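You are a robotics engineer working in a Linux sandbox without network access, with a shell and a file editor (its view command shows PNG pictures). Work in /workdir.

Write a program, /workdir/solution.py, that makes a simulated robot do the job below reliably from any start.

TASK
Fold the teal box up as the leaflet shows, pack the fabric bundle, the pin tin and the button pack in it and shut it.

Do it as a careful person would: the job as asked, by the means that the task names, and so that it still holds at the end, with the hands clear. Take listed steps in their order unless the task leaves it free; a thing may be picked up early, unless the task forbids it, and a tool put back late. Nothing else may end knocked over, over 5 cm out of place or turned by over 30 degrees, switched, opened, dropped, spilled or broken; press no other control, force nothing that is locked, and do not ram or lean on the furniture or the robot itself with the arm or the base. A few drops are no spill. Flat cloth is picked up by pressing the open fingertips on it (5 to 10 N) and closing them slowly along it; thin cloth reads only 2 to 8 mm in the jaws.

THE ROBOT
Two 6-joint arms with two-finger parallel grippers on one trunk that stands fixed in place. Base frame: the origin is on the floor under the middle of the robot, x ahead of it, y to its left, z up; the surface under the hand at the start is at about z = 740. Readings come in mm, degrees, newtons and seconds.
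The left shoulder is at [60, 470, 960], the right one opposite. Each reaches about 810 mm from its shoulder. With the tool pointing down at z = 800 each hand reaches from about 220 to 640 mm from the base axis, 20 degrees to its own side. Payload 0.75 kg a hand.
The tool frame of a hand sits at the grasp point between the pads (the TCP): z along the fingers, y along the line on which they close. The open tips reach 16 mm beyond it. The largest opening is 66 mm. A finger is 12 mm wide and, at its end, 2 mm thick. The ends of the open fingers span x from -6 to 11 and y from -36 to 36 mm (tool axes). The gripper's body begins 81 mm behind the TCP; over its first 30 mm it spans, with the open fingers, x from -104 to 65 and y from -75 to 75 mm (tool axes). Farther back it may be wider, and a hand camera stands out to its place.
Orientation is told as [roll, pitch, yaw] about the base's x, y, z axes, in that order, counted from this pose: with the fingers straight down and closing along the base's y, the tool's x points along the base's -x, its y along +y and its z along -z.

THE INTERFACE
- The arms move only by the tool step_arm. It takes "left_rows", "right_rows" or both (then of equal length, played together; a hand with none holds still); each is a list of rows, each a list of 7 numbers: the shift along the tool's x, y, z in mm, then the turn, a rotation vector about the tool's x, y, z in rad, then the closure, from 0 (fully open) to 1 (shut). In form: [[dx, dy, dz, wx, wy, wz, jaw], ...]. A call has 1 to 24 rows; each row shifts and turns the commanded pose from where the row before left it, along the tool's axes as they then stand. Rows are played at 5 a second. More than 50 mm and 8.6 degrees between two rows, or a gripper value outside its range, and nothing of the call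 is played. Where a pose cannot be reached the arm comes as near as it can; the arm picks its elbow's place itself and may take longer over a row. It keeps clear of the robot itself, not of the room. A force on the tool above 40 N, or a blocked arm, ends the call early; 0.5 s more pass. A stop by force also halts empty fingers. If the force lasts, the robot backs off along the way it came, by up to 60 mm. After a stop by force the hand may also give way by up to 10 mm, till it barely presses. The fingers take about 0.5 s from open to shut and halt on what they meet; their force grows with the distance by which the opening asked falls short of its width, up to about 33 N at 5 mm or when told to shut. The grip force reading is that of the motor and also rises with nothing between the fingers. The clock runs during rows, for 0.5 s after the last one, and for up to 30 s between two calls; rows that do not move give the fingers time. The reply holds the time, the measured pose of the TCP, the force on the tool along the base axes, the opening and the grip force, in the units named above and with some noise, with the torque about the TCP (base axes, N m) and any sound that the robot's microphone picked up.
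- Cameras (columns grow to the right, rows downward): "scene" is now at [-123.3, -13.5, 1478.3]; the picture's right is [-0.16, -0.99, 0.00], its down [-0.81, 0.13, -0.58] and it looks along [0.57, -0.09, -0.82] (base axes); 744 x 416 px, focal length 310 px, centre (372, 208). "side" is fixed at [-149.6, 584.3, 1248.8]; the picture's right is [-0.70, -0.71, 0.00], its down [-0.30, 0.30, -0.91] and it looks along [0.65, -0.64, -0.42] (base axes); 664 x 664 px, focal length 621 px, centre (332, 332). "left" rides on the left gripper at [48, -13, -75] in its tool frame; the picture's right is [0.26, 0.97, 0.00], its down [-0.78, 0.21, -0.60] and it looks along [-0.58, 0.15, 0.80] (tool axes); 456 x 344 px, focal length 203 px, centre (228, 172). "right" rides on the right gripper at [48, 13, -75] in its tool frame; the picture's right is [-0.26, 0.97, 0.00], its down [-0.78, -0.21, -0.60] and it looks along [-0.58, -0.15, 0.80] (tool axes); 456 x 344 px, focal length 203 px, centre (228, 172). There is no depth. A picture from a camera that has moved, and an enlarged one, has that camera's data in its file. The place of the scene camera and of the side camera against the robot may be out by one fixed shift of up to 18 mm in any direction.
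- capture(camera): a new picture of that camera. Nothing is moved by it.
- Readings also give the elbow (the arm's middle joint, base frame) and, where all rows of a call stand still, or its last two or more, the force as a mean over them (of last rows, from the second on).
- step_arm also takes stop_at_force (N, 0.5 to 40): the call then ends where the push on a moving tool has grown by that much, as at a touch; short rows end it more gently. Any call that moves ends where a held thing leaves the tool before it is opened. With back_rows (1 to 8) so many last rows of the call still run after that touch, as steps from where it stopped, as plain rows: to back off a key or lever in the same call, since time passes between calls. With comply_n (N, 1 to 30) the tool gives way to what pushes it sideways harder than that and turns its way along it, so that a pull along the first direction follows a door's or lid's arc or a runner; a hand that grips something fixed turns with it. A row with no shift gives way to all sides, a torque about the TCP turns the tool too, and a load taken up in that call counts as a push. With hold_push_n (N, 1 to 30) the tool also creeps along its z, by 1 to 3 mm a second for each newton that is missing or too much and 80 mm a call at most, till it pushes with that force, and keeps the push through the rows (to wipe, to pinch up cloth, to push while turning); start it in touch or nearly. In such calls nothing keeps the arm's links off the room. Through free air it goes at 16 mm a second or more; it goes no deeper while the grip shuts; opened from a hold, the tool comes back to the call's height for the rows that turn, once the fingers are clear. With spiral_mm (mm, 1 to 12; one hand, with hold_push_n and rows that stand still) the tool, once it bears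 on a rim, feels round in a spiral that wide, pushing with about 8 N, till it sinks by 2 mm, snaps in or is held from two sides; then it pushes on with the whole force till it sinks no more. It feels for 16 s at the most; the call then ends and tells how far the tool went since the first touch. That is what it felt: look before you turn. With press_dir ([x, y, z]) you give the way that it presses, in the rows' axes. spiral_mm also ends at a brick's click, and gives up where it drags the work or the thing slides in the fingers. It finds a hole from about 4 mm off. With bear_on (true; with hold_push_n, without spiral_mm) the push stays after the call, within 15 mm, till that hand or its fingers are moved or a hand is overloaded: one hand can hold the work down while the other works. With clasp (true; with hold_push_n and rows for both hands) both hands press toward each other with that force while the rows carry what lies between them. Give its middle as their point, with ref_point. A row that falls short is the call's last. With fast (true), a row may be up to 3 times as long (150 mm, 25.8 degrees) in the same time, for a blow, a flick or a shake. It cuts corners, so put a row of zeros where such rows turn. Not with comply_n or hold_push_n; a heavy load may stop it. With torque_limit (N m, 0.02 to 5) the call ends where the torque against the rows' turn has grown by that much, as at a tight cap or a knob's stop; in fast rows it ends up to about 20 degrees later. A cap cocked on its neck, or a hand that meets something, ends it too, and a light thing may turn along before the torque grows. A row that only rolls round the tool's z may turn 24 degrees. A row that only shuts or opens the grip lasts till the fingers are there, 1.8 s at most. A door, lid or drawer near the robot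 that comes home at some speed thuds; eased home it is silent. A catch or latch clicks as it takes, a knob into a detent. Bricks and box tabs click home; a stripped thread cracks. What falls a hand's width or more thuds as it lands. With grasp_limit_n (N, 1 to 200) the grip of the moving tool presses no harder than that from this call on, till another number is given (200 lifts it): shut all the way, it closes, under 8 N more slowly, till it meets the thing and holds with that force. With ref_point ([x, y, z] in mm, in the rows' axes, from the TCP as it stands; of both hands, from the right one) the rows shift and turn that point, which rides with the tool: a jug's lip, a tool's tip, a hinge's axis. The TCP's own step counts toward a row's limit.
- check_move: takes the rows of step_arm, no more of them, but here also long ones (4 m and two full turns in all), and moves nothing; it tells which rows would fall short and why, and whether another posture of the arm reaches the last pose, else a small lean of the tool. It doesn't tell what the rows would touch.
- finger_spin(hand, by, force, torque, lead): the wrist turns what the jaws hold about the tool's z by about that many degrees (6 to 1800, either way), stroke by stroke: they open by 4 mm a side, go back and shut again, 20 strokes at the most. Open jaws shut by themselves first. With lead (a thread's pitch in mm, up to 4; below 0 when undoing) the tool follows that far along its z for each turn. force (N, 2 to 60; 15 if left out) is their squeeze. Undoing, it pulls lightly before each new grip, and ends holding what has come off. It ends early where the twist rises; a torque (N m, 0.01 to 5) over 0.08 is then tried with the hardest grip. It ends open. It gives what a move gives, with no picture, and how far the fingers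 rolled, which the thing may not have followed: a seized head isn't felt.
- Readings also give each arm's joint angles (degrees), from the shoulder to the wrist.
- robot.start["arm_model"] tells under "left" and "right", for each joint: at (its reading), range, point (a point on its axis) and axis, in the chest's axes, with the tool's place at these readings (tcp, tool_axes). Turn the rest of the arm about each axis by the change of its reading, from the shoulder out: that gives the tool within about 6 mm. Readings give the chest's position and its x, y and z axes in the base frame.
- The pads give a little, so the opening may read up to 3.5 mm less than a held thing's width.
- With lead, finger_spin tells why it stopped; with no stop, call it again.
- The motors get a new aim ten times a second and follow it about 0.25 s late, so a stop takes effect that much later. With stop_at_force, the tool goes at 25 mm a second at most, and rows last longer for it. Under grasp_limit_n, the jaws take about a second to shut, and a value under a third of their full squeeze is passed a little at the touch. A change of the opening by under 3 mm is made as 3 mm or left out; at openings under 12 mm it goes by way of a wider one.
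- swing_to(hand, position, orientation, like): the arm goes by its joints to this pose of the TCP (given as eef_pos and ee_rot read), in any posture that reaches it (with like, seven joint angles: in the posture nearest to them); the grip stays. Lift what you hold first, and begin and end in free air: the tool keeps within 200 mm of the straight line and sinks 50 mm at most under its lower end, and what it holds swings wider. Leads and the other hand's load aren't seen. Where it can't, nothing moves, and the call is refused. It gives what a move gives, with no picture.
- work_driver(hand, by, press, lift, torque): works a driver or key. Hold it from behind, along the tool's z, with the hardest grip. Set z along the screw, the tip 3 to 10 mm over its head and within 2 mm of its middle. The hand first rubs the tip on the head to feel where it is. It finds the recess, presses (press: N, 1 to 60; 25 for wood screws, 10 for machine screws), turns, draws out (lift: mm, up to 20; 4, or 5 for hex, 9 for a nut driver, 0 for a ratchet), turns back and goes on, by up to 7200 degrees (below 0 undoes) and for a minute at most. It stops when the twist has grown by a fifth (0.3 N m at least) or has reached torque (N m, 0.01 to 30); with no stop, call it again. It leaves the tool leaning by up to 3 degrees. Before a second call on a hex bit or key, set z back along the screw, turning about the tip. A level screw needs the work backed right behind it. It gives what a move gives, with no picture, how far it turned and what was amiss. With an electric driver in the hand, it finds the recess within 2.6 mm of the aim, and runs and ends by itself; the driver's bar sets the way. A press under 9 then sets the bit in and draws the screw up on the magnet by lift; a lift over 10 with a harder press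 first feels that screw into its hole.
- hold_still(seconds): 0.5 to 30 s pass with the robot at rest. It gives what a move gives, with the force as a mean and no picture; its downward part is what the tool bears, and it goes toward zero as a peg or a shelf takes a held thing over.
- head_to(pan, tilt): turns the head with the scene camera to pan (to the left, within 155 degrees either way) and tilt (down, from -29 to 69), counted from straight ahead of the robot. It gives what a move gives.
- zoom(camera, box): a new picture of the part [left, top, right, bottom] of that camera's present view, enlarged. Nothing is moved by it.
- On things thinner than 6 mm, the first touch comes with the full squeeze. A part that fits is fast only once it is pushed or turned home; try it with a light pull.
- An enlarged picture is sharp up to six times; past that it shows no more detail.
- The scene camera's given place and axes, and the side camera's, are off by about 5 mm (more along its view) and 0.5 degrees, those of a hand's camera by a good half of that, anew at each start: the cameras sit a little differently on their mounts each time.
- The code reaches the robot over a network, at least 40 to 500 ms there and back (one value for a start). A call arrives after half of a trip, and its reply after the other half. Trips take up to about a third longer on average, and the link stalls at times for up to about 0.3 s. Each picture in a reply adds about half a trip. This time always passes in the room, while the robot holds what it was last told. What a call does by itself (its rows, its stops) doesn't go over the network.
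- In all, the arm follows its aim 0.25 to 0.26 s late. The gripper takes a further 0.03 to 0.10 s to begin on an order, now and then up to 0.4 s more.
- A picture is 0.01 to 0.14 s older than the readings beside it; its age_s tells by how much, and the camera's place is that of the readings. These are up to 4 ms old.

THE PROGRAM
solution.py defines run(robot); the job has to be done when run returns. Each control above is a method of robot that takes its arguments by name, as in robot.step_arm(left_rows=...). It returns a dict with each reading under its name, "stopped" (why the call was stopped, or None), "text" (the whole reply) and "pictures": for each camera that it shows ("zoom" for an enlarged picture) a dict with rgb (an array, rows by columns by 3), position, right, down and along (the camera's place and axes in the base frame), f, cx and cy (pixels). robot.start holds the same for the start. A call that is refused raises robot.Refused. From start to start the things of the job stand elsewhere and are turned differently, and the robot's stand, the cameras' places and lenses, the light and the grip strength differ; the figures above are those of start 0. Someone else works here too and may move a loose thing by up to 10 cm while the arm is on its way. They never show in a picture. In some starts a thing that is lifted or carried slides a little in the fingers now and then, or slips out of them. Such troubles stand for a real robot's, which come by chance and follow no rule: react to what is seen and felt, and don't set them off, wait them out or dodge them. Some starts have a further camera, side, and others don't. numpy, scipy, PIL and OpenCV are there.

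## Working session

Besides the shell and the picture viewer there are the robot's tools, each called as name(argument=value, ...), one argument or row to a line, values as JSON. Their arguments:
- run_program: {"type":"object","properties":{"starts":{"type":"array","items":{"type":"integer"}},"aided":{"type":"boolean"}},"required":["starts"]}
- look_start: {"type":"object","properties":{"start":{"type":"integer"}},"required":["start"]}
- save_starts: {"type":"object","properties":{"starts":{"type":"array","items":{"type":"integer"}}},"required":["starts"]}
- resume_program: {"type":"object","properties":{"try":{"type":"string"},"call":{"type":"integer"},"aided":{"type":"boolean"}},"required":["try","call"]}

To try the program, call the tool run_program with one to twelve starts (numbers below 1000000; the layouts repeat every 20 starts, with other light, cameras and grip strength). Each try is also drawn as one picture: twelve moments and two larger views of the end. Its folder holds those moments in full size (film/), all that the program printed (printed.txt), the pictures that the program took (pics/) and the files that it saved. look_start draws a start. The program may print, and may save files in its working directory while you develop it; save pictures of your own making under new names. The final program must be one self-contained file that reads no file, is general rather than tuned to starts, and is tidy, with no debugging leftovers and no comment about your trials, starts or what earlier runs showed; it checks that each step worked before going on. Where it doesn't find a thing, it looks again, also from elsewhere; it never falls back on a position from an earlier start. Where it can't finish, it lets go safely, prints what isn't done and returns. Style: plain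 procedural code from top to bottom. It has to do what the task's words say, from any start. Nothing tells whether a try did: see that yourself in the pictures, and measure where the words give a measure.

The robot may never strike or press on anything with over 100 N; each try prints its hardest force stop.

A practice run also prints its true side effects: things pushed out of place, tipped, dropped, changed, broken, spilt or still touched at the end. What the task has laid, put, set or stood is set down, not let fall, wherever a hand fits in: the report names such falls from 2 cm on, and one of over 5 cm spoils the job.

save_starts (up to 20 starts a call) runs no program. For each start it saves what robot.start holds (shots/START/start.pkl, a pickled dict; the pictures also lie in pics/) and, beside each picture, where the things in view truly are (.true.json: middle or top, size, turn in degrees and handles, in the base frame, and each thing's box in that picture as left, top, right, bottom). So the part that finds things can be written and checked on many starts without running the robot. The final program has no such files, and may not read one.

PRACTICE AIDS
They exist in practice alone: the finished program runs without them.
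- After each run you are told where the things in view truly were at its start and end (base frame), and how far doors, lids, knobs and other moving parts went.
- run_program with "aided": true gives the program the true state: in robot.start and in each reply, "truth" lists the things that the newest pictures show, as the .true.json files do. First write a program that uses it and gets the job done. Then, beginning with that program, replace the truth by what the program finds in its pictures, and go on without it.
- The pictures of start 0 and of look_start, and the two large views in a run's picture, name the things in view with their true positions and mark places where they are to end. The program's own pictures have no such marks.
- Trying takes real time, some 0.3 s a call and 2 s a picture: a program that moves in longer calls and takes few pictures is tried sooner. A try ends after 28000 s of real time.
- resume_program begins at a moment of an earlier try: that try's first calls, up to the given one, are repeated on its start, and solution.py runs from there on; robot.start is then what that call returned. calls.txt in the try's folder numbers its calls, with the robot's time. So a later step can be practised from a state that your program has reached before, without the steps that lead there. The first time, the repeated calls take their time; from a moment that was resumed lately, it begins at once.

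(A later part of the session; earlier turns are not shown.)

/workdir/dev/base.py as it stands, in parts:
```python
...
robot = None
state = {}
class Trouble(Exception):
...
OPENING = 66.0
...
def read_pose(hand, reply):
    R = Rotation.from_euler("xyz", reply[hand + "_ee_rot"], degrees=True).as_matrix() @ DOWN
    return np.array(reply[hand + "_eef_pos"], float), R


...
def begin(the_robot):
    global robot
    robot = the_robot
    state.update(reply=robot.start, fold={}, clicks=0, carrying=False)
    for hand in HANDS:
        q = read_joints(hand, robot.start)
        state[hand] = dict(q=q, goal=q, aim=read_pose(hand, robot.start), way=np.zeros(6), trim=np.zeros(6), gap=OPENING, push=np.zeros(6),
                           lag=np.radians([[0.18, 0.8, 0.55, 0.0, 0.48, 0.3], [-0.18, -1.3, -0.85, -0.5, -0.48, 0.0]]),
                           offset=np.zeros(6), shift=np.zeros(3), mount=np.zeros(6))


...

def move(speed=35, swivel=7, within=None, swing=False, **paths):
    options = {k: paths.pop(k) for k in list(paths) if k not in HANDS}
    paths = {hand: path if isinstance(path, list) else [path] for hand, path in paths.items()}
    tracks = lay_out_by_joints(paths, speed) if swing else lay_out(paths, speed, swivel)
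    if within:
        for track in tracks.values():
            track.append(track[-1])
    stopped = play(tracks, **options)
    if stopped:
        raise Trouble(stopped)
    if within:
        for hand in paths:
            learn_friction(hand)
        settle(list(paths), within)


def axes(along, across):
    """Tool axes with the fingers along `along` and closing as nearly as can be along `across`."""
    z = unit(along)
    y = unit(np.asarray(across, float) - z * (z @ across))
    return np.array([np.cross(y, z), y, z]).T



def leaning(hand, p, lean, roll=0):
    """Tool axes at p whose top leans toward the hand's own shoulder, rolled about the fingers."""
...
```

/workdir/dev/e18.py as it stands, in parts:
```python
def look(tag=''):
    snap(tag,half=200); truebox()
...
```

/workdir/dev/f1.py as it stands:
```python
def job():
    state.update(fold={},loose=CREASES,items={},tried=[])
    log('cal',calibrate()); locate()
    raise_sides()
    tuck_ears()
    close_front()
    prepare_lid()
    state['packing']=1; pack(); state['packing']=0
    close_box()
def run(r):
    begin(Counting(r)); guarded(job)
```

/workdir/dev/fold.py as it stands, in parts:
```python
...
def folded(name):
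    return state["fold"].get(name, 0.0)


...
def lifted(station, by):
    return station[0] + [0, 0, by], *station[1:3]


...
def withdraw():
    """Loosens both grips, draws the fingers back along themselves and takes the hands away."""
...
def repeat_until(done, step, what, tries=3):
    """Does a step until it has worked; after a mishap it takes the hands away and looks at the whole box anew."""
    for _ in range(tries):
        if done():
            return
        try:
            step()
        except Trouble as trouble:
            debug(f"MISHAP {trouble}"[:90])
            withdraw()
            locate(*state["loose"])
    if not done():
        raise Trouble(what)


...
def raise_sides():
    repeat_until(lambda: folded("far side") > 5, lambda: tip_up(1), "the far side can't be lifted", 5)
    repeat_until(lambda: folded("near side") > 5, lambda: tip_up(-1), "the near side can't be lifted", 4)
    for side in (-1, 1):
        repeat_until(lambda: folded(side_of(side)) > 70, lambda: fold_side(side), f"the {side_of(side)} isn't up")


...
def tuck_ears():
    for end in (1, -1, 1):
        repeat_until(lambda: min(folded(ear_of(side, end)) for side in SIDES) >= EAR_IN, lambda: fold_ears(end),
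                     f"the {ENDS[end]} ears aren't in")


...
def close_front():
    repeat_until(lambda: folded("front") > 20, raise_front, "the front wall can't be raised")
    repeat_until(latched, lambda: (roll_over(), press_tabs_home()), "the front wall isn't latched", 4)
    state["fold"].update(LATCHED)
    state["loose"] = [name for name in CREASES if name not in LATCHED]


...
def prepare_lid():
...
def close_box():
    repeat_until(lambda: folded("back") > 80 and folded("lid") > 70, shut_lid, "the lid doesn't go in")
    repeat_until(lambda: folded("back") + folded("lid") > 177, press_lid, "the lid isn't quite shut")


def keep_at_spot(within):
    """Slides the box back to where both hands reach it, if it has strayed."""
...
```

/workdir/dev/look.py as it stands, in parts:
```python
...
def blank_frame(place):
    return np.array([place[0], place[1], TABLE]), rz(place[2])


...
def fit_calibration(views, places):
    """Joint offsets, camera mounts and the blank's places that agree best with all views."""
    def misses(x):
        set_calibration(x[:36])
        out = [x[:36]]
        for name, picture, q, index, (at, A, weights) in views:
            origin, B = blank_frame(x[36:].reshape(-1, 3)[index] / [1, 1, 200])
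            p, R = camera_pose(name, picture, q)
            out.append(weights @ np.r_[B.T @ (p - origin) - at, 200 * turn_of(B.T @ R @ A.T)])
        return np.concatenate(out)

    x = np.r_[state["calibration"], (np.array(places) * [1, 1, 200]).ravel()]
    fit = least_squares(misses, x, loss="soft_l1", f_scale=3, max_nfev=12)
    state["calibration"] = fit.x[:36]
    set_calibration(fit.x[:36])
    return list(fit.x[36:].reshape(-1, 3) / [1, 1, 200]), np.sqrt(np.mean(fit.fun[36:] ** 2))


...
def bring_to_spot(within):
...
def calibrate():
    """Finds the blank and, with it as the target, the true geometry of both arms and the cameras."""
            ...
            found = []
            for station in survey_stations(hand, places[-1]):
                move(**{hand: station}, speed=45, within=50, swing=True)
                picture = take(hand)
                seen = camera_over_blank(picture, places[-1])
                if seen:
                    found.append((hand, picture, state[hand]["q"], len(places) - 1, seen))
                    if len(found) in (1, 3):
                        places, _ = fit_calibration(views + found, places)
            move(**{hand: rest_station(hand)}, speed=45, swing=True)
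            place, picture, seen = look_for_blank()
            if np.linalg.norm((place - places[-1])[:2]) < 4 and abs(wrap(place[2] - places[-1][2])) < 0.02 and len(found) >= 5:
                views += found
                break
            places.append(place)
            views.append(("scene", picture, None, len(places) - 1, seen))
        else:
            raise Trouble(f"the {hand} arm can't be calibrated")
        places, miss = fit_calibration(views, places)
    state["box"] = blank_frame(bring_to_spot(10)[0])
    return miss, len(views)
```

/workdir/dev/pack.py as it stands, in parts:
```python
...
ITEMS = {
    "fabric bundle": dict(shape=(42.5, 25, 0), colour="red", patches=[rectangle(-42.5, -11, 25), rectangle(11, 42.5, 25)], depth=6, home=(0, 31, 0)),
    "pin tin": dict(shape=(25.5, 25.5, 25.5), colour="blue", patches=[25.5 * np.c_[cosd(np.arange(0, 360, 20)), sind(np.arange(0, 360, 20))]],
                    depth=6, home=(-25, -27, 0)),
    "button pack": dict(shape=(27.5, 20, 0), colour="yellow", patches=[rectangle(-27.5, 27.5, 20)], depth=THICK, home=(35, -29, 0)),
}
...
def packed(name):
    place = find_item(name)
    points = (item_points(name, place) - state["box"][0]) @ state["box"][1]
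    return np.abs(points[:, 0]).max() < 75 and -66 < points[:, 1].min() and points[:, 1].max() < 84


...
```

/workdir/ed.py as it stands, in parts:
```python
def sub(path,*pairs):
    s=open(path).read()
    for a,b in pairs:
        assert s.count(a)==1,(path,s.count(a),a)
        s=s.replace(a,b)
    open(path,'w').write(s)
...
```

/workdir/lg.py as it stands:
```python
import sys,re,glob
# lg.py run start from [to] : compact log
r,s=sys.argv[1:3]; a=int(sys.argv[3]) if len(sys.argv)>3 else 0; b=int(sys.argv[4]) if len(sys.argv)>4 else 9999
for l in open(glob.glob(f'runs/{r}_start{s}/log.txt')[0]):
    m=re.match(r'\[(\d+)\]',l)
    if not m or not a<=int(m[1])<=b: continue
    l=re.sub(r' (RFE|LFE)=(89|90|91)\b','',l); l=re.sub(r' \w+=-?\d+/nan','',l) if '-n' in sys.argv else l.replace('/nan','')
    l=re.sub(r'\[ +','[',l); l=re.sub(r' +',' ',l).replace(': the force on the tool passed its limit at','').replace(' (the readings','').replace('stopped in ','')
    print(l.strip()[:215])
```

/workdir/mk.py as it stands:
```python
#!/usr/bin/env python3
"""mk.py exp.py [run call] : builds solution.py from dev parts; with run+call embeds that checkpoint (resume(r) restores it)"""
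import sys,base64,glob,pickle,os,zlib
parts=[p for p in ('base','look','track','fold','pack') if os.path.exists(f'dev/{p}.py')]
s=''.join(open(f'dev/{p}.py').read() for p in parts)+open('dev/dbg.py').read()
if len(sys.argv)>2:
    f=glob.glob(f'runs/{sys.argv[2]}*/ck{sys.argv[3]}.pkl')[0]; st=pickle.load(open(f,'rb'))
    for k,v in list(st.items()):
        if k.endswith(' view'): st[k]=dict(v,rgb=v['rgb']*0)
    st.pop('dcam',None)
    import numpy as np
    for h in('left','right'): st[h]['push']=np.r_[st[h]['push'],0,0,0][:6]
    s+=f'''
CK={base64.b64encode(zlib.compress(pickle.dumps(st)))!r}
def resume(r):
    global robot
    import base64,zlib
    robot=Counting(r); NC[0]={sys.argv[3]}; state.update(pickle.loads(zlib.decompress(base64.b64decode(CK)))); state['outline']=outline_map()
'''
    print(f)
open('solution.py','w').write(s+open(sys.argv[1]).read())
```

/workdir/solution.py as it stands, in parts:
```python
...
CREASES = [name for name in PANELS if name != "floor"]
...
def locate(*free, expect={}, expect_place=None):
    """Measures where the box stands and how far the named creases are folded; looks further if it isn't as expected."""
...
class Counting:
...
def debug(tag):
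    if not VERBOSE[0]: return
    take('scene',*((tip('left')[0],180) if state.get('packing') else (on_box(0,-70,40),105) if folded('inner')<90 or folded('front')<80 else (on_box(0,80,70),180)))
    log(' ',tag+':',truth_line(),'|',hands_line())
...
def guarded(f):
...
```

```bash
cd /workdir && cat dev/pack.py
```

```text
# ---------------------------------------------------------------- finding the things to pack

THICK = 18.0


def rectangle(x0, x1, y):
    return np.array([(x0, -y), (x1, -y), (x1, y), (x0, y)], float)


# half length, half width and corner radius; colour; its patches seen from above, and how far down they go; place and turn in the tray
ITEMS = {
    "fabric bundle": dict(shape=(42.5, 25, 0), colour="red", patches=[rectangle(-42.5, -11, 25), rectangle(11, 42.5, 25)], depth=6, home=(0, 31, 0)),
    "pin tin": dict(shape=(25.5, 25.5, 25.5), colour="blue", patches=[25.5 * np.c_[cosd(np.arange(0, 360, 20)), sind(np.arange(0, 360, 20))]],
                    depth=6, home=(-25, -27, 0)),
    "button pack": dict(shape=(27.5, 20, 0), colour="yellow", patches=[rectangle(-27.5, 27.5, 20)], depth=THICK, home=(35, -29, 0)),
}


def colour_patches(picture, colour):
    """Numbers the patches of a colour that lie on the pale table or on the card, each filled out to its convex hull."""
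    rgb = balanced(picture)
    r, g, b = np.moveaxis(rgb / (rgb.mean(2, keepdims=True) + 0.03), 2, 0)
    mask = {"red": r - g - np.abs(g - b) > 0.3, "blue": b - np.maximum(r, g) > 0.3, "yellow": np.minimum(r, g) - b > 0.45}[colour]
    patches = np.zeros(mask.shape, np.int32)
    contours, _ = cv2.findContours(np.uint8(ndimage.binary_opening(mask, np.ones((2, 2)))), cv2.RETR_EXTERNAL, cv2.CHAIN_APPROX_SIMPLE)
    for hull in map(cv2.convexHull, contours):
        (x, y), radius = cv2.minEnclosingCircle(hull)
        around = np.radians(np.arange(0, 360, 10))
        if np.median(ndimage.map_coordinates(r - b, [y + 2 * radius * np.sin(around), x + 2 * radius * np.cos(around)], order=0, mode="nearest")) < 0.3:
            cv2.fillConvexPoly(patches, hull, 1)
    return ndimage.label(patches)[0]


def in_tray(place):
    return np.abs((place[:2] - state["box"][0][:2]) @ state["box"][1][:2, :2]).max() < 72


def ground(place):
    return TABLE + CARD * in_tray(place)


def item_match(picture, patches, name, place):
    """The overlap of a thing, so placed, with the coloured patches that it touches; from 0 to 1."""
    item, top = ITEMS[name], ground(place) + THICK
    cover = np.zeros(patches.shape, np.uint8)
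    for corners in item["patches"]:
        flat = place[:2] + corners @ rz(place[2])[:2, :2].T
        pixels = project(picture, [(*p, z) for p in flat for z in (top, top - item["depth"])]) - 0.5
        cv2.fillConvexPoly(cover, np.int32(cv2.convexHull(np.float32(np.clip(pixels, -2000, 2000))) * 16), 1, shift=4)
    shared = np.bincount(patches[cover > 0], minlength=patches.max() + 1)
    sizes = np.bincount(patches.ravel())
    touched = (shared > 0.2 * sizes)[1:] | (shared > 0.2 * shared.sum())[1:]
    return shared[1:].sum() / max(1, shared[0] + np.where(touched, sizes[1:], shared[1:]).sum())


def fit_item(picture, name):
    """Overlap and place (x, y, angle) of each patch in a picture that may be this thing, the best first."""
    patches = np.pad(colour_patches(picture, ITEMS[name]["colour"]), 100)
    picture = dict(picture, cx=picture["cx"] + 100, cy=picture["cy"] + 100)
    fits = []
    for number, (rows, columns) in enumerate(ndimage.find_objects(patches), 1):
        pixels = np.argwhere(patches[rows, columns] == number)[:, ::-1] + [columns.start + 0.5, rows.start + 0.5]
        flat = on_level(picture, pixels, TABLE + THICK)[:, :2]
        middle = flat.mean(0)
        if not 500 < cv2.contourArea(cv2.convexHull(np.float32(flat))) < 6000 or np.linalg.norm(middle - state["box"][0][:2]) > 580:
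            continue
        margin = 2 * max(rows.stop - rows.start, columns.stop - columns.start)
        x0, y0 = max(0, columns.start - margin), max(0, rows.start - margin)
        part, view = patches[y0:rows.stop + margin, x0:columns.stop + margin], dict(picture, cx=picture["cx"] - x0, cy=picture["cy"] - y0)

        def score(x):
            return item_match(view, part, name, x)

        offset = ITEMS[name]["patches"][0].mean(0)
        x = max((np.r_[middle - rz(a)[:2, :2] @ offset, a] for a in np.radians(np.arange(0, 360, 15))), key=score)
        best = score(x)
        for step in (4, 2, 1, 0.5):
            for way in list(np.diag([step, step, step / 40])) * 3:
                for sign in (1, -1):
                    while (trial := score(x + sign * way)) > best:
                        x, best = x + sign * way, trial
        fits.append((best, x))
    return sorted(fits, key=lambda fit: -fit[0])


def spot_item(camera, name):
    """The thing's place as one camera sees it; None if it doesn't."""
    fits = fit_item(take(camera), name)
    if camera == "scene":
        closer = [fit_item(take(camera, np.r_[place[:2], TABLE + THICK], 80), name) for score, place in fits[:2] if score > 0.25]
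        fits = sorted(sum(closer, []), key=lambda fit: -fit[0])
    spotted(camera, name, fits)
    if fits and fits[0][0] > 0.55:
        state["items"][name] = fits[0][1]
        return fits[0][1]
    return None


def find_item(name):
    """Looks for a thing with the scene camera and with the left hand's, which goes from place to place until it is found."""
    p, R, gap = rest_station("left")
    for shift in ((0, 0, 0), (-80, -70, 0), (130, -60, 0), (0, -260, 0), (40, 150, 0)):
        move(left=(p + shift, R, gap), swing=True, speed=45)
        for camera in ("scene", "left"):
            place = spot_item(camera, name)
            if place is not None:
                return place
    raise Trouble(f"the {name} isn't to be seen")


# ---------------------------------------------------------------- packing

GRIP_HEIGHT = 5.0
PLATFORM = (-320, 0, 0, 500, 700, 0, 830)


def obstacles(but):
    """Upright blocks (x, y, angle, half length, half width, corner radius, top): the robot's platform, the tray's walls, the other things."""
    angle = box_place()[2]
    walls = [(*on_box(x, y, 0)[:2], angle, length, width, 0, TABLE + 53) for x, y, length, width in
             ((SIDE_HINGE, 0, 1.5, 87), (-SIDE_HINGE, 0, 1.5, 87), (0, SANDWICH, 83, 5), (0, 86, 83, 2))]
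    return [PLATFORM] + walls + [(*place, *ITEMS[name]["shape"], ground(place) + THICK) for name, place in state["items"].items() if name != but]


def clearance(points, blocks):
    least = np.inf
    for x, y, angle, length, width, radius, top in blocks:
        out = np.abs((points[:, :2] - [x, y]) @ rz(angle)[:2, :2]) - [length - radius, width - radius]
        beside = np.linalg.norm(np.maximum(out, 0), axis=1) + np.minimum(out.max(1), 0) - radius
        least = min(least, np.maximum(beside, points[:, 2] - top).min())
    return least


def hand_points(p, R, gap):
    """Points on the outsides of the fingers and on the corners of the gripper's body."""
    fingers = [(x * (5 + 0.37 * s), y * (gap / 2 + 2 + 0.45 * s), -s) for s in range(0, 61, 4) for x in (-1, 0, 1) for y in (-1, 1)]
    body = [(x, side * y, -97) for x, y in ((-110, 22), (-70, 22), (-32, 75), (28, 75), (62, 22)) for side in (-1, 1)]
    return p + np.array(fingers + body) @ R.T


def item_points(name, place):
    length, width, radius = ITEMS[name]["shape"]
    a = np.arange(5, 360, 10)
    rim = np.c_[np.clip(2 * cosd(a), -1, 1) * (length - radius) + radius * cosd(a), np.clip(2 * sind(a), -1, 1) * (width - radius) + radius * sind(a)]
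    return np.c_[place[:2] + np.r_[rim, [(0, 0)]] @ rz(place[2])[:2, :2].T, np.full(len(a) + 1, TABLE)]


def heading_of(p):
    return np.arctan2(*(p[:2] - SHOULDER["left"][:2])[::-1])


def carrying_at(xy, height, roll, lean, gap):
    """The left fingers round a thing whose bottom is at this height; rolled from the arm's heading, leaning about the line they close on."""
    return np.r_[xy[:2], height + GRIP_HEIGHT], rz(heading_of(xy) + roll) @ ry(np.radians(lean)) @ DOWN, gap


def grip_rolls(name, place, across):
    """The rolls at which the fingers close across the thing's width (0) or its length (1)."""
    turns = np.arange(0, 360, 30) if ITEMS[name]["shape"][2] else np.array([0, 180]) + 90 * across
    return [roll for roll in wrap(place[2] + np.radians(turns) - heading_of(place)) if abs(roll) < np.radians(160)]


def best_grip(name, place, across, lean, play):
    """Cost and roll of the best way to have the fingers, `play` wider than the thing, round it at a place."""
    options = [(np.inf, 0)]
    for roll in grip_rolls(name, place, across):
        station = carrying_at(place, ground(place), roll, lean, 2 * ITEMS[name]["shape"][1 - across] + play)
        q, reach = posture("left", *station[:2]), wrist_reach("left", *station[:2])
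        if q is not None and reach < 584 and abs(q[4]) > 0.35 and abs(q[5]) < 2.9:
            points = hand_points(*station)
            blocks = obstacles(name)
            room = min(clearance(points, blocks[1:]), clearance(points, blocks[:1]) - 12)
            if room > -4:
                options.append((3 * max(0, 8 - room) + max(0, reach - 560) / 2 + abs(roll) + abs(lean) / 5, roll))
    return min(options)


def plan_carry(name, place, targets, leans):
    """The cheapest way to carry a thing to one of the targets: (across, lean, roll there, target, roll at the target); None if there is none."""
    plans = []
    for across in (0, 1) if ITEMS[name]["shape"][1] < ITEMS[name]["shape"][0] < 30 else (0,):
        for lean in leans:
            cost, roll = best_grip(name, place, across, lean, 12)
            for target in targets if cost < np.inf else ():
                more, last_roll = best_grip(name, target, across, lean, 6)
                plans.append((cost + more + 6 * across + 5 * state["tried"].count((name, across, lean)), across, lean, roll, target, last_roll))
    best = min(plans, key=lambda plan: plan[0], default=[np.inf])
    return best[1:] if best[0] < np.inf else None


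def choose_plan(name, place):
    """Straight to the thing's place in the tray, or to another free one there, or else first to a handier place on the table."""
    def free(targets, room):
        return [target for target in targets if clearance(item_points(name, target), obstacles(name)) > room]

    def tray(x, y, angle):
        return np.r_[on_box(x, y, 0)[:2], box_place()[2] + np.radians(angle)]

    home = free([tray(*ITEMS[name]["home"])], 2)
    elsewhere = [] if home else free([tray(x, y, a) for x in range(-36, 37, 12) for y in range(-30, 43, 12) for a in (0, 90)], 3)
    table = free([np.array([x, y, a]) for x in (400, 480) for y in (220, 300, 380) for a in np.radians([0, 45, 90, 135])], 35)
    return plan_carry(name, place, home + elsewhere, range(-20, 21, 10)) or plan_carry(name, place, table, range(-36, 37, 12))


def hover(name):
    """Brings the open fingers over a thing; returns the plan for carrying it."""
    place = state["items"][name]
    plan = choose_plan(name, place)
    if plan is None:
        raise Trouble(f"the fingers can't get round the {name}")
    p, R, gap = carrying_at(place, ground(place), plan[2], plan[1], OPENING)
    move(left=(p - 100 * R[:, 2], R, gap), swing=True, speed=45, within=3)
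    return plan


def pick_up(name):
    """Follows a thing until the hand's camera agrees on where it lies, then grips it; returns the plan for carrying it."""
    for _ in range(5):
        last = state["items"][name]
        hover(name)
        locate_lid()
        place = spot_item("left", name)
        if place is None:
            find_item(name)
        elif np.linalg.norm((place - last)[:2]) < 12:
            break
    else:
        raise Trouble(f"the {name} doesn't stay where it was seen")
    plan = across, lean, roll, _, _ = hover(name)
    state["tried"].append((name, across, lean))
    width = 2 * ITEMS[name]["shape"][1 - across]
    p, R, gap = carrying_at(place, ground(place), roll, lean, min(OPENING, width + (10 if in_tray(place) else 18)))
    move(left=(p - 24 * R[:, 2], R, gap), speed=20, within=1)
    move(left=(p, R, gap), speed=8, within=2)
    move(left=[(p, R, 0)] * 7, grasp_limit_n=10)
    debug(f"gripped a{across} l{lean} r{np.degrees(roll):.0f}")
    if abs(state["reply"]["left_width"] - width + 1) > 7:
        raise Trouble(f"the {name} isn't between the fingers")
    return plan


def set_down(station):
    move(left=lifted(station, 24), speed=10, within=1)
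    move(left=[station, pushing(station, 0, 0, -2)], speed=6)
    state["carrying"] = False
    debug("set")
    (p, R), gap = tip("left"), state["reply"]["left_width"] + 8
    move(left=[(p, R, 0)] + [(p, R, gap)] * 2, grasp_limit_n=200)
    move(left=(p + [0, 0, 30], R, gap), speed=8)
    park("left")


def carry(name):
    """Takes a thing over the table and the tray's wall to its place; if it can't get there, it puts the thing back."""
    _, lean, roll, target, last_roll = pick_up(name)
    place, way = state["items"][name], []
    for share in np.linspace(0, 1, 13):
        at = place + share * (target - place)
        near_box = np.linalg.norm(at[:2] - state["box"][0][:2]) < 185
        way.append(carrying_at(at, TABLE + (66 if near_box else 28), roll + share * (last_roll - roll), lean, 0))
    state["carrying"] = True
    try:
        move(left=way, speed=22, swivel=6, within=1.5)
    except Trouble:
        if state["reply"]["left_width"] > 25:
            reached = np.argmin([np.linalg.norm(p - tip("left")[0]) for p, _, _ in way])
            move(left=way[reached::-1], speed=22, swivel=6)
            set_down(carrying_at(place, ground(place), roll, lean, 0))
        raise
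    set_down(carrying_at(target, ground(target), last_roll, lean, 0))


def packed(name):
    place = find_item(name)
    points = (item_points(name, place) - state["box"][0]) @ state["box"][1]
    return np.abs(points[:, 0]).max() < 75 and -66 < points[:, 1].min() and points[:, 1].max() < 84


def pack():
    for name in ITEMS:
        spot_item("scene", name)
    for name in ITEMS:
        repeat_until(lambda: packed(name), lambda: carry(name), f"the {name} isn't in the box", 6)
    locate_lid()
```

```bash
cd /workdir && python3 lg.py 057 1 490 560 | cut -c1-260; ls runs | tail -8
```

```text
[490] left pin tin: 0.98 [531 230] 3 true [531, 231, 749] 27 t0
[504] gripped a0 l0 r-0: [('fab', [397, -2, 752], 0), ('pin', [531, 232, 749], 0), ('but', [670, 239, 749], 0)] tip [530. 231. 746.] | l p=[-134 -204 6] e=[1 -1 1] F=[-4 2 0] w=50.6
[505] stopped: row 5 (left hand): the held thing left the tool; the commanded pose is now the
[509] set: [('fab', [397, -2, 752], 0), ('pin', [526, 220, 749], 0), ('but', [670, 239, 749], 0)] tip [535. 228. 758.] | l p=[-139 -201 18] e=[-4 1 13] F=[-5 2 20] w=0.0
[514] MISHAP row 5 (left hand): the held thing left the tool; the commanded pose is n: box [398, 27, 741] y-180 t0 FW=90 WT=85 IW=94 LF=67 RW=92 LW=91 |
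[517] repeat_until: at [399 26] y181 err [0.6 -1. 0.6] t0 ag 0.94 BW=36 L=-0/-1 LF=66/67 RBE=86 RW=92/92 LBE=84 LW=94/91 ; IW=94
[520] scene pin tin: 0.98 [526 220] 12 true [526, 219, 749] 30 t0
[523] locate_lid: at [399 26] y181 err [0.6 -1. 0.6] t0 ag 0.94 BW=36 L=-0 LF=66/67 RBE=86 LBE=85/84 ; IW=94
[524] left pin tin: 0.98 [526 218] 49 true [526, 219, 749] 30 t0
[537] gripped a0 l10 r-42: [('fab', [397, -2, 752], 0), ('pin', [525, 219, 749], 0), ('but', [670, 239, 749], 0)] tip [525. 218. 745.] | l p=[-129 -190 5] e=[1 0 0] F=[5 -3 3] w=50.2
[545] set: [('fab', [397, -2, 752], 0), ('pin', [423, 55, 752], 0), ('but', [670, 239, 749], 0)] tip [422. 55. 747.] | l p=[-24 -28 7] e=[1 -1 -1] F=[7 -8 8] w=50.2
[552] scene pin tin: 0.96 [422 55] 19 true [422, 56, 752] 161 t0
[555] scene button pack: 0.96 [671 241] 102 true [670, 239, 749] 101 t0
[558] locate_lid: at [399 26] y181 err [0.6 -1. 0.6] t0 ag 0.93 BW=36 L=-0 LF=66/67 RBE=86 LBE=85/84 ; IW=94
[559] left button pack: 0.93 [670 239] 101 true [670, 239, 749] 101 t0
056_start7
056_start9
057_start0
057_start1
057_start11
057_start18
057_start4
057_start6
```

```bash
cd /workdir && cat ed.py && python3 - <<'EOF'
import re
src=''.join(open(f'dev/{p}.py').read() for p in ('base','look','track','fold','pack'))
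names=re.findall(r'^def (\w+)',src,re.M)+re.findall(r'^([A-Z_]+) =',src,re.M)
print([n for n in names if len(re.findall(r'\b'+n+r'\b',src))<2])
print(max(map(len,src.splitlines())), sum(len(l)>150 for l in src.splitlines()))
EOF
python3 -m pyflakes --version; sed -n 1,60p dev/fake.py | cut -c1-200; tail -5 runs/057_start1/calls.txt | cut -c1-200; ls runs/057_start1 | head -20
```

```text
def sub(path,*pairs):
    s=open(path).read()
    for a,b in pairs:
        assert s.count(a)==1,(path,s.count(a),a)
        s=s.replace(a,b)
    open(path,'w').write(s)
def cut(path,start,end,new):
    s=open(path).read(); i=s.index(start); j=s.index(end,i) if end else len(s)
    open(path,'w').write(s[:i]+new+s[j:])
['begin', 'calibrate', 'raise_sides', 'tuck_ears', 'close_front', 'prepare_lid', 'close_box']
152 1
"""python3 dev/fake.py [-v] [dx dy dyaw]: dry run of the steps with perfect tracking; prints reach/singularity/clearance per move"""
import numpy as np, sys, traceback, pickle, glob
from scipy.spatial import cKDTree
G={'__name__':'x'}; exec(open('/workdir/solution.py').read(),G); st=G['state']
def grid(*r): return np.stack(np.meshgrid(*[np.linspace(a,b,max(2,int(abs(b-a)/8)+1)) for a,b in r]),-1).reshape(-1,3)
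BODY=np.vstack([grid((-32,28),(-75,75),(-97,-125)),grid((-110,-62),(-22,22),(-105,-150)),grid((-62,-30),(-12,12),(-110,-130)),grid((-30,30),(-32,32),(-125,-235)),grid((40,62),(-22,22),(-85,-110))])
def cloud(h,q,gap):
    p,R=G['tip_pose'](h,q); pts=[BODY]
    for s in np.arange(0,98,6):
        w=min(5+.37*s,29); a=gap/2+.07*s; b=gap/2+min(2+.45*s,29)
        for sg in(1,-1): pts.append(grid((-w,w),(sg*a,sg*b),(-s,-s)))
    P=p+np.vstack(pts)@R.T
    e,w,_,_=G['chain'](h,q); F=e+np.linspace(0,1,12)[:,None]*(w-e)
    return np.vstack([P]+[F+d*30 for d in np.r_[np.eye(3),-np.eye(3)]])
def boxcloud():
    import cv2; out=[]
    for n,(_,_,_,c) in G['PANELS'].items():
        c=np.array(c,np.float32); g=grid((c[:,0].min(),c[:,0].max()),(c[:,1].min(),c[:,1].max()),(1.5,1.5))
        g=g[[cv2.pointPolygonTest(c,(float(x),float(y)),True)>-1 for x,y,_ in g]]
        out.append(G['on_panel'](n,st['fold'],g)@st['box'][1].T+st['box'][0])
    return cKDTree(np.vstack(out))
n=[0,0]; SW=[False]
lj=G['lay_out_by_joints']
def lj2(*a): SW[0]=True; return lj(*a)
G['lay_out_by_joints']=lj2
def play(tracks,**o):
    L=len(next(iter(tracks.values()))); m={h:[999,0,9999,0,999,999] for h in tracks}; dm=999; bc=boxcloud() if SW[0] else None; SW[0]=False
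    for k in range(L):
        for h,t in tracks.items():
            q,gap,push=t[k]; dq=np.degrees(np.abs(q-st[h]['goal']).max()); st[h].update(goal=q,q=q,gap=gap,push=push)
            p,R=G['tip_pose'](h,q); a=m[h]; a[0]=min(a[0],abs(np.degrees(q[4]))); a[1]=max(a[1],G['wrist_reach'](h,p,R)); a[3]=max(a[3],dq)
        if k%3==0 or k==L-1 or bc:
            C={h:cloud(h,st[h]['q'],st[h]['gap']) for h in G['HANDS']}
            dm=min(dm,cKDTree(C['left']).query(C['right'][::2])[0].min())
            for h in tracks:
                c=C[h]; m[h][2]=min(m[h][2],np.maximum(c[:,0]-180,c[:,2]-830).min()); m[h][4]=min(m[h][4],c[:len(BODY),2].min()-740)
                if bc: m[h][5]=min(m[h][5],bc.query(c)[0].min())
    n[0]+=1+(L-1)//24; n[1]+=L*.2+.8
    f=[x for x in traceback.extract_stack() if x.filename=='<string>' and x.name not in('move','settle','<lambda>')]
    bad=dm<25 or any(a[0]<14 or a[1]>585 or a[2]<15 or a[3]>17 or a[4]<24 or a[5]<18 for a in m.values())
    if bad or '-v' in sys.argv: print('!' if bad else ' ',*[f'{x.name}:{x.lineno}' for x in f[-2:]],f'n{L} apart{dm:.0f}',*[f"| {h[0]} q4>{a[0]:.0f} reach{a[1]:.0f} plat{a[2]:.0f} dq{a[3]:.0f} body{a[
class Rb:
    start={}; Refused=Exception
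    def __getattr__(s,k): return lambda **kw: st['reply']
def locate(*names,expect={},expect_place=None):
    st['fold'].update(expect); who=sys._getframe(1).f_code.co_name
    if who=='tip_up': st['fold'].update({'far side':9} if not st['fold'].get('far side') else {'far side':33,'near side':10})
    if who=='press_tabs_home': st['clicks']=2
    if who=='roll_over': st['fold']['top']=62
    if who in('roll_wing','sweep_wing'): st['fold'].update(back=30,lid=24)
    if expect_place is not None: st['box']=G['blank_frame'](expect_place)
a=[float(x) for x in sys.argv[1:] if x!='-v']+[0,0,0]
def calibrate():
    st.update(pickle.load(open(glob.glob('/workdir/runs/020_start7/ck77.pkl')[0],'rb')))
    for h in G['HANDS']: st[h]['push']=np.zeros(6); st[h].update(offset=np.zeros(6),shift=np.zeros(3)); st[h]['goal']=st[h]['q']=G['posture'](h,*G['rest_station'](h)[:2])
    st.update(clicks=0,carrying=False); st['reply']=dict(st['reply'],left_width=9,right_width=3,heard='click'); st['box']=G['blank_frame'](G['SPOT']+[a[0],a[1],np.radians(a[2])])
G.update(pack=lambda:None,play=play,FAKE=True,locate=locate,calibrate=calibrate,robot=Rb())
for k in('debug','checkpoint','learn_friction','note','take','log','print'): G[k]=lambda *a,**k:None
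if 'fake_hook' in G: G['fake_hook']()
G['job'](); print('calls, seconds',n)
650 1417.8 s step_arm
651 1421.8 s step_arm
652 1422.3 s zoom
653 1423.0 s zoom
654 1423.7 s zoom
calls.txt
ck108.pkl
ck127.pkl
ck156.pkl
ck184.pkl
ck214.pkl
ck225.pkl
ck238.pkl
ck256.pkl
ck290.pkl
ck318.pkl
ck341.pkl
ck355.pkl
ck369.pkl
ck382.pkl
ck395.pkl
ck412.pkl
ck425.pkl
ck430.pkl
ck446.pkl
python3.13: No module named pyflakes
```

```bash
cd /workdir && python3 - <<'EOF'
from ed import *
sub('dev/base.py',
 ('state.update(reply=robot.start, fold={}, clicks=0, carrying=False)','state.update(reply=robot.start, fold={}, loose=CREASES, clicks=0, carrying=False, items={}, tried=[])'),
 ('''aim=read_pose(hand, robot.start), way=np.zeros(6), trim=np.zeros(6), gap=OPENING, push=np.zeros(6),
''','''aim=read_pose(hand, robot.start), gap=OPENING, push=np.zeros(6), way=np.zeros(6), trim=np.zeros(6),
'''),
 ('''    return np.array([np.cross(y, z), y, z]).T



''','''    return np.array([np.cross(y, z), y, z]).T


'''),
 ('''def move(speed=35, swivel=7, within=None, swing=False, **paths):
''','''def move(speed=35, swivel=7, within=None, swing=False, **paths):
    """Takes the named hands through their stations, by `speed` mm and `swivel` degrees a row; other names go to step_arm."""
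'''))
sub('dev/look.py',
 ('''    return list(fit.x[36:].reshape(-1, 3) / [1, 1, 200]), np.sqrt(np.mean(fit.fun[36:] ** 2))''','''    return list(fit.x[36:].reshape(-1, 3) / [1, 1, 200])'''),
 ('places, _ = fit_calibration(views + found, places)','places = fit_calibration(views + found, places)'),
 ('places, miss = fit_calibration(views, places)','places = fit_calibration(views, places)'),
 ('''    state["box"] = blank_frame(bring_to_spot(10)[0])
    return miss, len(views)
''','''    state["box"] = blank_frame(bring_to_spot(10)[0])
    locate()
'''))
sub('dev/fold.py',
 ('''            debug(f"MISHAP {trouble}"[:90])
''','''            debug(f"MISHAP {trouble}"[:90])
            print(f"A step failed and is taken up again: {trouble}")
'''),
 ('''    repeat_until(lambda: folded("back") + folded("lid") > 177, press_lid, "the lid isn't quite shut")
''','''    repeat_until(lambda: folded("back") + folded("lid") > 177, press_lid, "the lid isn't quite shut")
    if min(folded(name) for name in ("flap", "near wing", "far wing")) < 60:
        raise Trouble("the flap or a wing sticks out")
'''))
sub('dev/pack.py',
 ('''    move(left=lifted(station, 24), speed=10, within=1)
    move(left=[station, pushing''','''    move(left=lifted(station, 24), speed=10, within=1)
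    if not holding():
        raise Trouble("the thing has slipped out of the fingers")
    move(left=[station, pushing'''),
 ('''def set_down(station):''','''def holding():
    return state["reply"]["left_width"] > 25 and "left the tool" not in (state["reply"]["stopped"] or "")


def set_down(station):'''),
 ('''        if state["reply"]["left_width"] > 25:
            reached''','''        if holding():
            reached'''),
 ('''    for name in ITEMS:
        repeat_until(lambda: packed(name)''','''    for name in [*ITEMS, *ITEMS]:
        repeat_until(lambda: packed(name)'''),
 ('''def pack():
''','''def pack():
    """Packs the things one by one, then checks on all of them once more."""
'''))
open('dev/main.py','w').write('''

# ---------------------------------------------------------------- the job

STEPS = [("find the flat box", calibrate), ("fold up the sides", raise_sides), ("fold in the ears", tuck_ears),
         ("fold and latch the front wall", close_front), ("fold the back wall, the wings and the flap", prepare_lid),
         ("pack the three things", pack), ("shut the lid", close_box)]


def run(the_robot):
    begin(the_robot)
    for number, (what, step) in enumerate(STEPS):
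        try:
            step()
        except (Trouble, robot.Refused, np.linalg.LinAlgError) as trouble:
            withdraw()
            print(f"Stopped, as {trouble}. Not done: " + "; ".join(left for left, _ in STEPS[number:]) + ".")
            return
        print(f"Done: {what}.")
''')
open('dev/f1.py','w').write('''def job():
    calibrate()
    raise_sides()
    tuck_ears()
    close_front()
    prepare_lid()
    state['packing']=1; pack(); state['packing']=0
    close_box()
def run(r):
    begin(Counting(r)); guarded(job)
''')
open('dev/f2.py','w').write('VERBOSE[0]=False\n'+open('dev/f1.py').read())
open('mkfinal.py','w').write('''#!/usr/bin/env python3
"""builds the tidy solution.py from the dev parts"""
import re,ast
HEAD=\'\'\'"""Folds the teal mailer box, packs three things in it and shuts it.

The flat blank is first slid to where both hands reach it and serves as the target on which arms and cameras are calibrated.
After each fold a model of the box is fitted to the pictures, and a fold that hasn't held is made again.

Lengths are in mm, forces in N. In the box's own frame x points across it, toward the robot when it lies at its work spot
(the "near" side), and y from the front wall toward the lid. A "station" is a pose of the fingertips with the gap between
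them and, if there is one, the force that they are to push with.
"""
\'\'\'
parts=[open(f'dev/{p}.py').read().strip('\\n') for p in ('base','look','track','fold','pack','main')]
s=HEAD+'\\n\\n\\n'.join(parts)+'\\n'
s=re.sub(r'^ *(debug|seen|spotted)\\(.*\\n','',s,flags=re.M)
ast.parse(s)
open('solution.py','w').write(s)
print(len(s.splitlines()),'lines')
''')
EOF
python3 mkfinal.py && grep -n "debug\|seen(\|spotted" solution.py; python3 -c "
import solution" && sed -n 1,30p solution.py
```

```text
1771 lines
"""Folds the teal mailer box, packs three things in it and shuts it.

The flat blank is first slid to where both hands reach it and serves as the target on which arms and cameras are calibrated.
After each fold a model of the box is fitted to the pictures, and a fold that hasn't held is made again.

Lengths are in mm, forces in N. In the box's own frame x points across it, toward the robot when it lies at its work spot
(the "near" side), and y from the front wall toward the lid. A "station" is a pose of the fingertips with the gap between
them and, if there is one, the force that they are to push with.
"""
import itertools
import re

import numpy as np
import cv2
from scipy import ndimage
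from scipy.optimize import least_squares
from scipy.spatial.transform import Rotation

HANDS = ("left", "right")
TABLE = 740.0
DOWN = np.diag([-1.0, 1.0, -1.0])

robot = None
state = {}


class Trouble(Exception):
    pass
```

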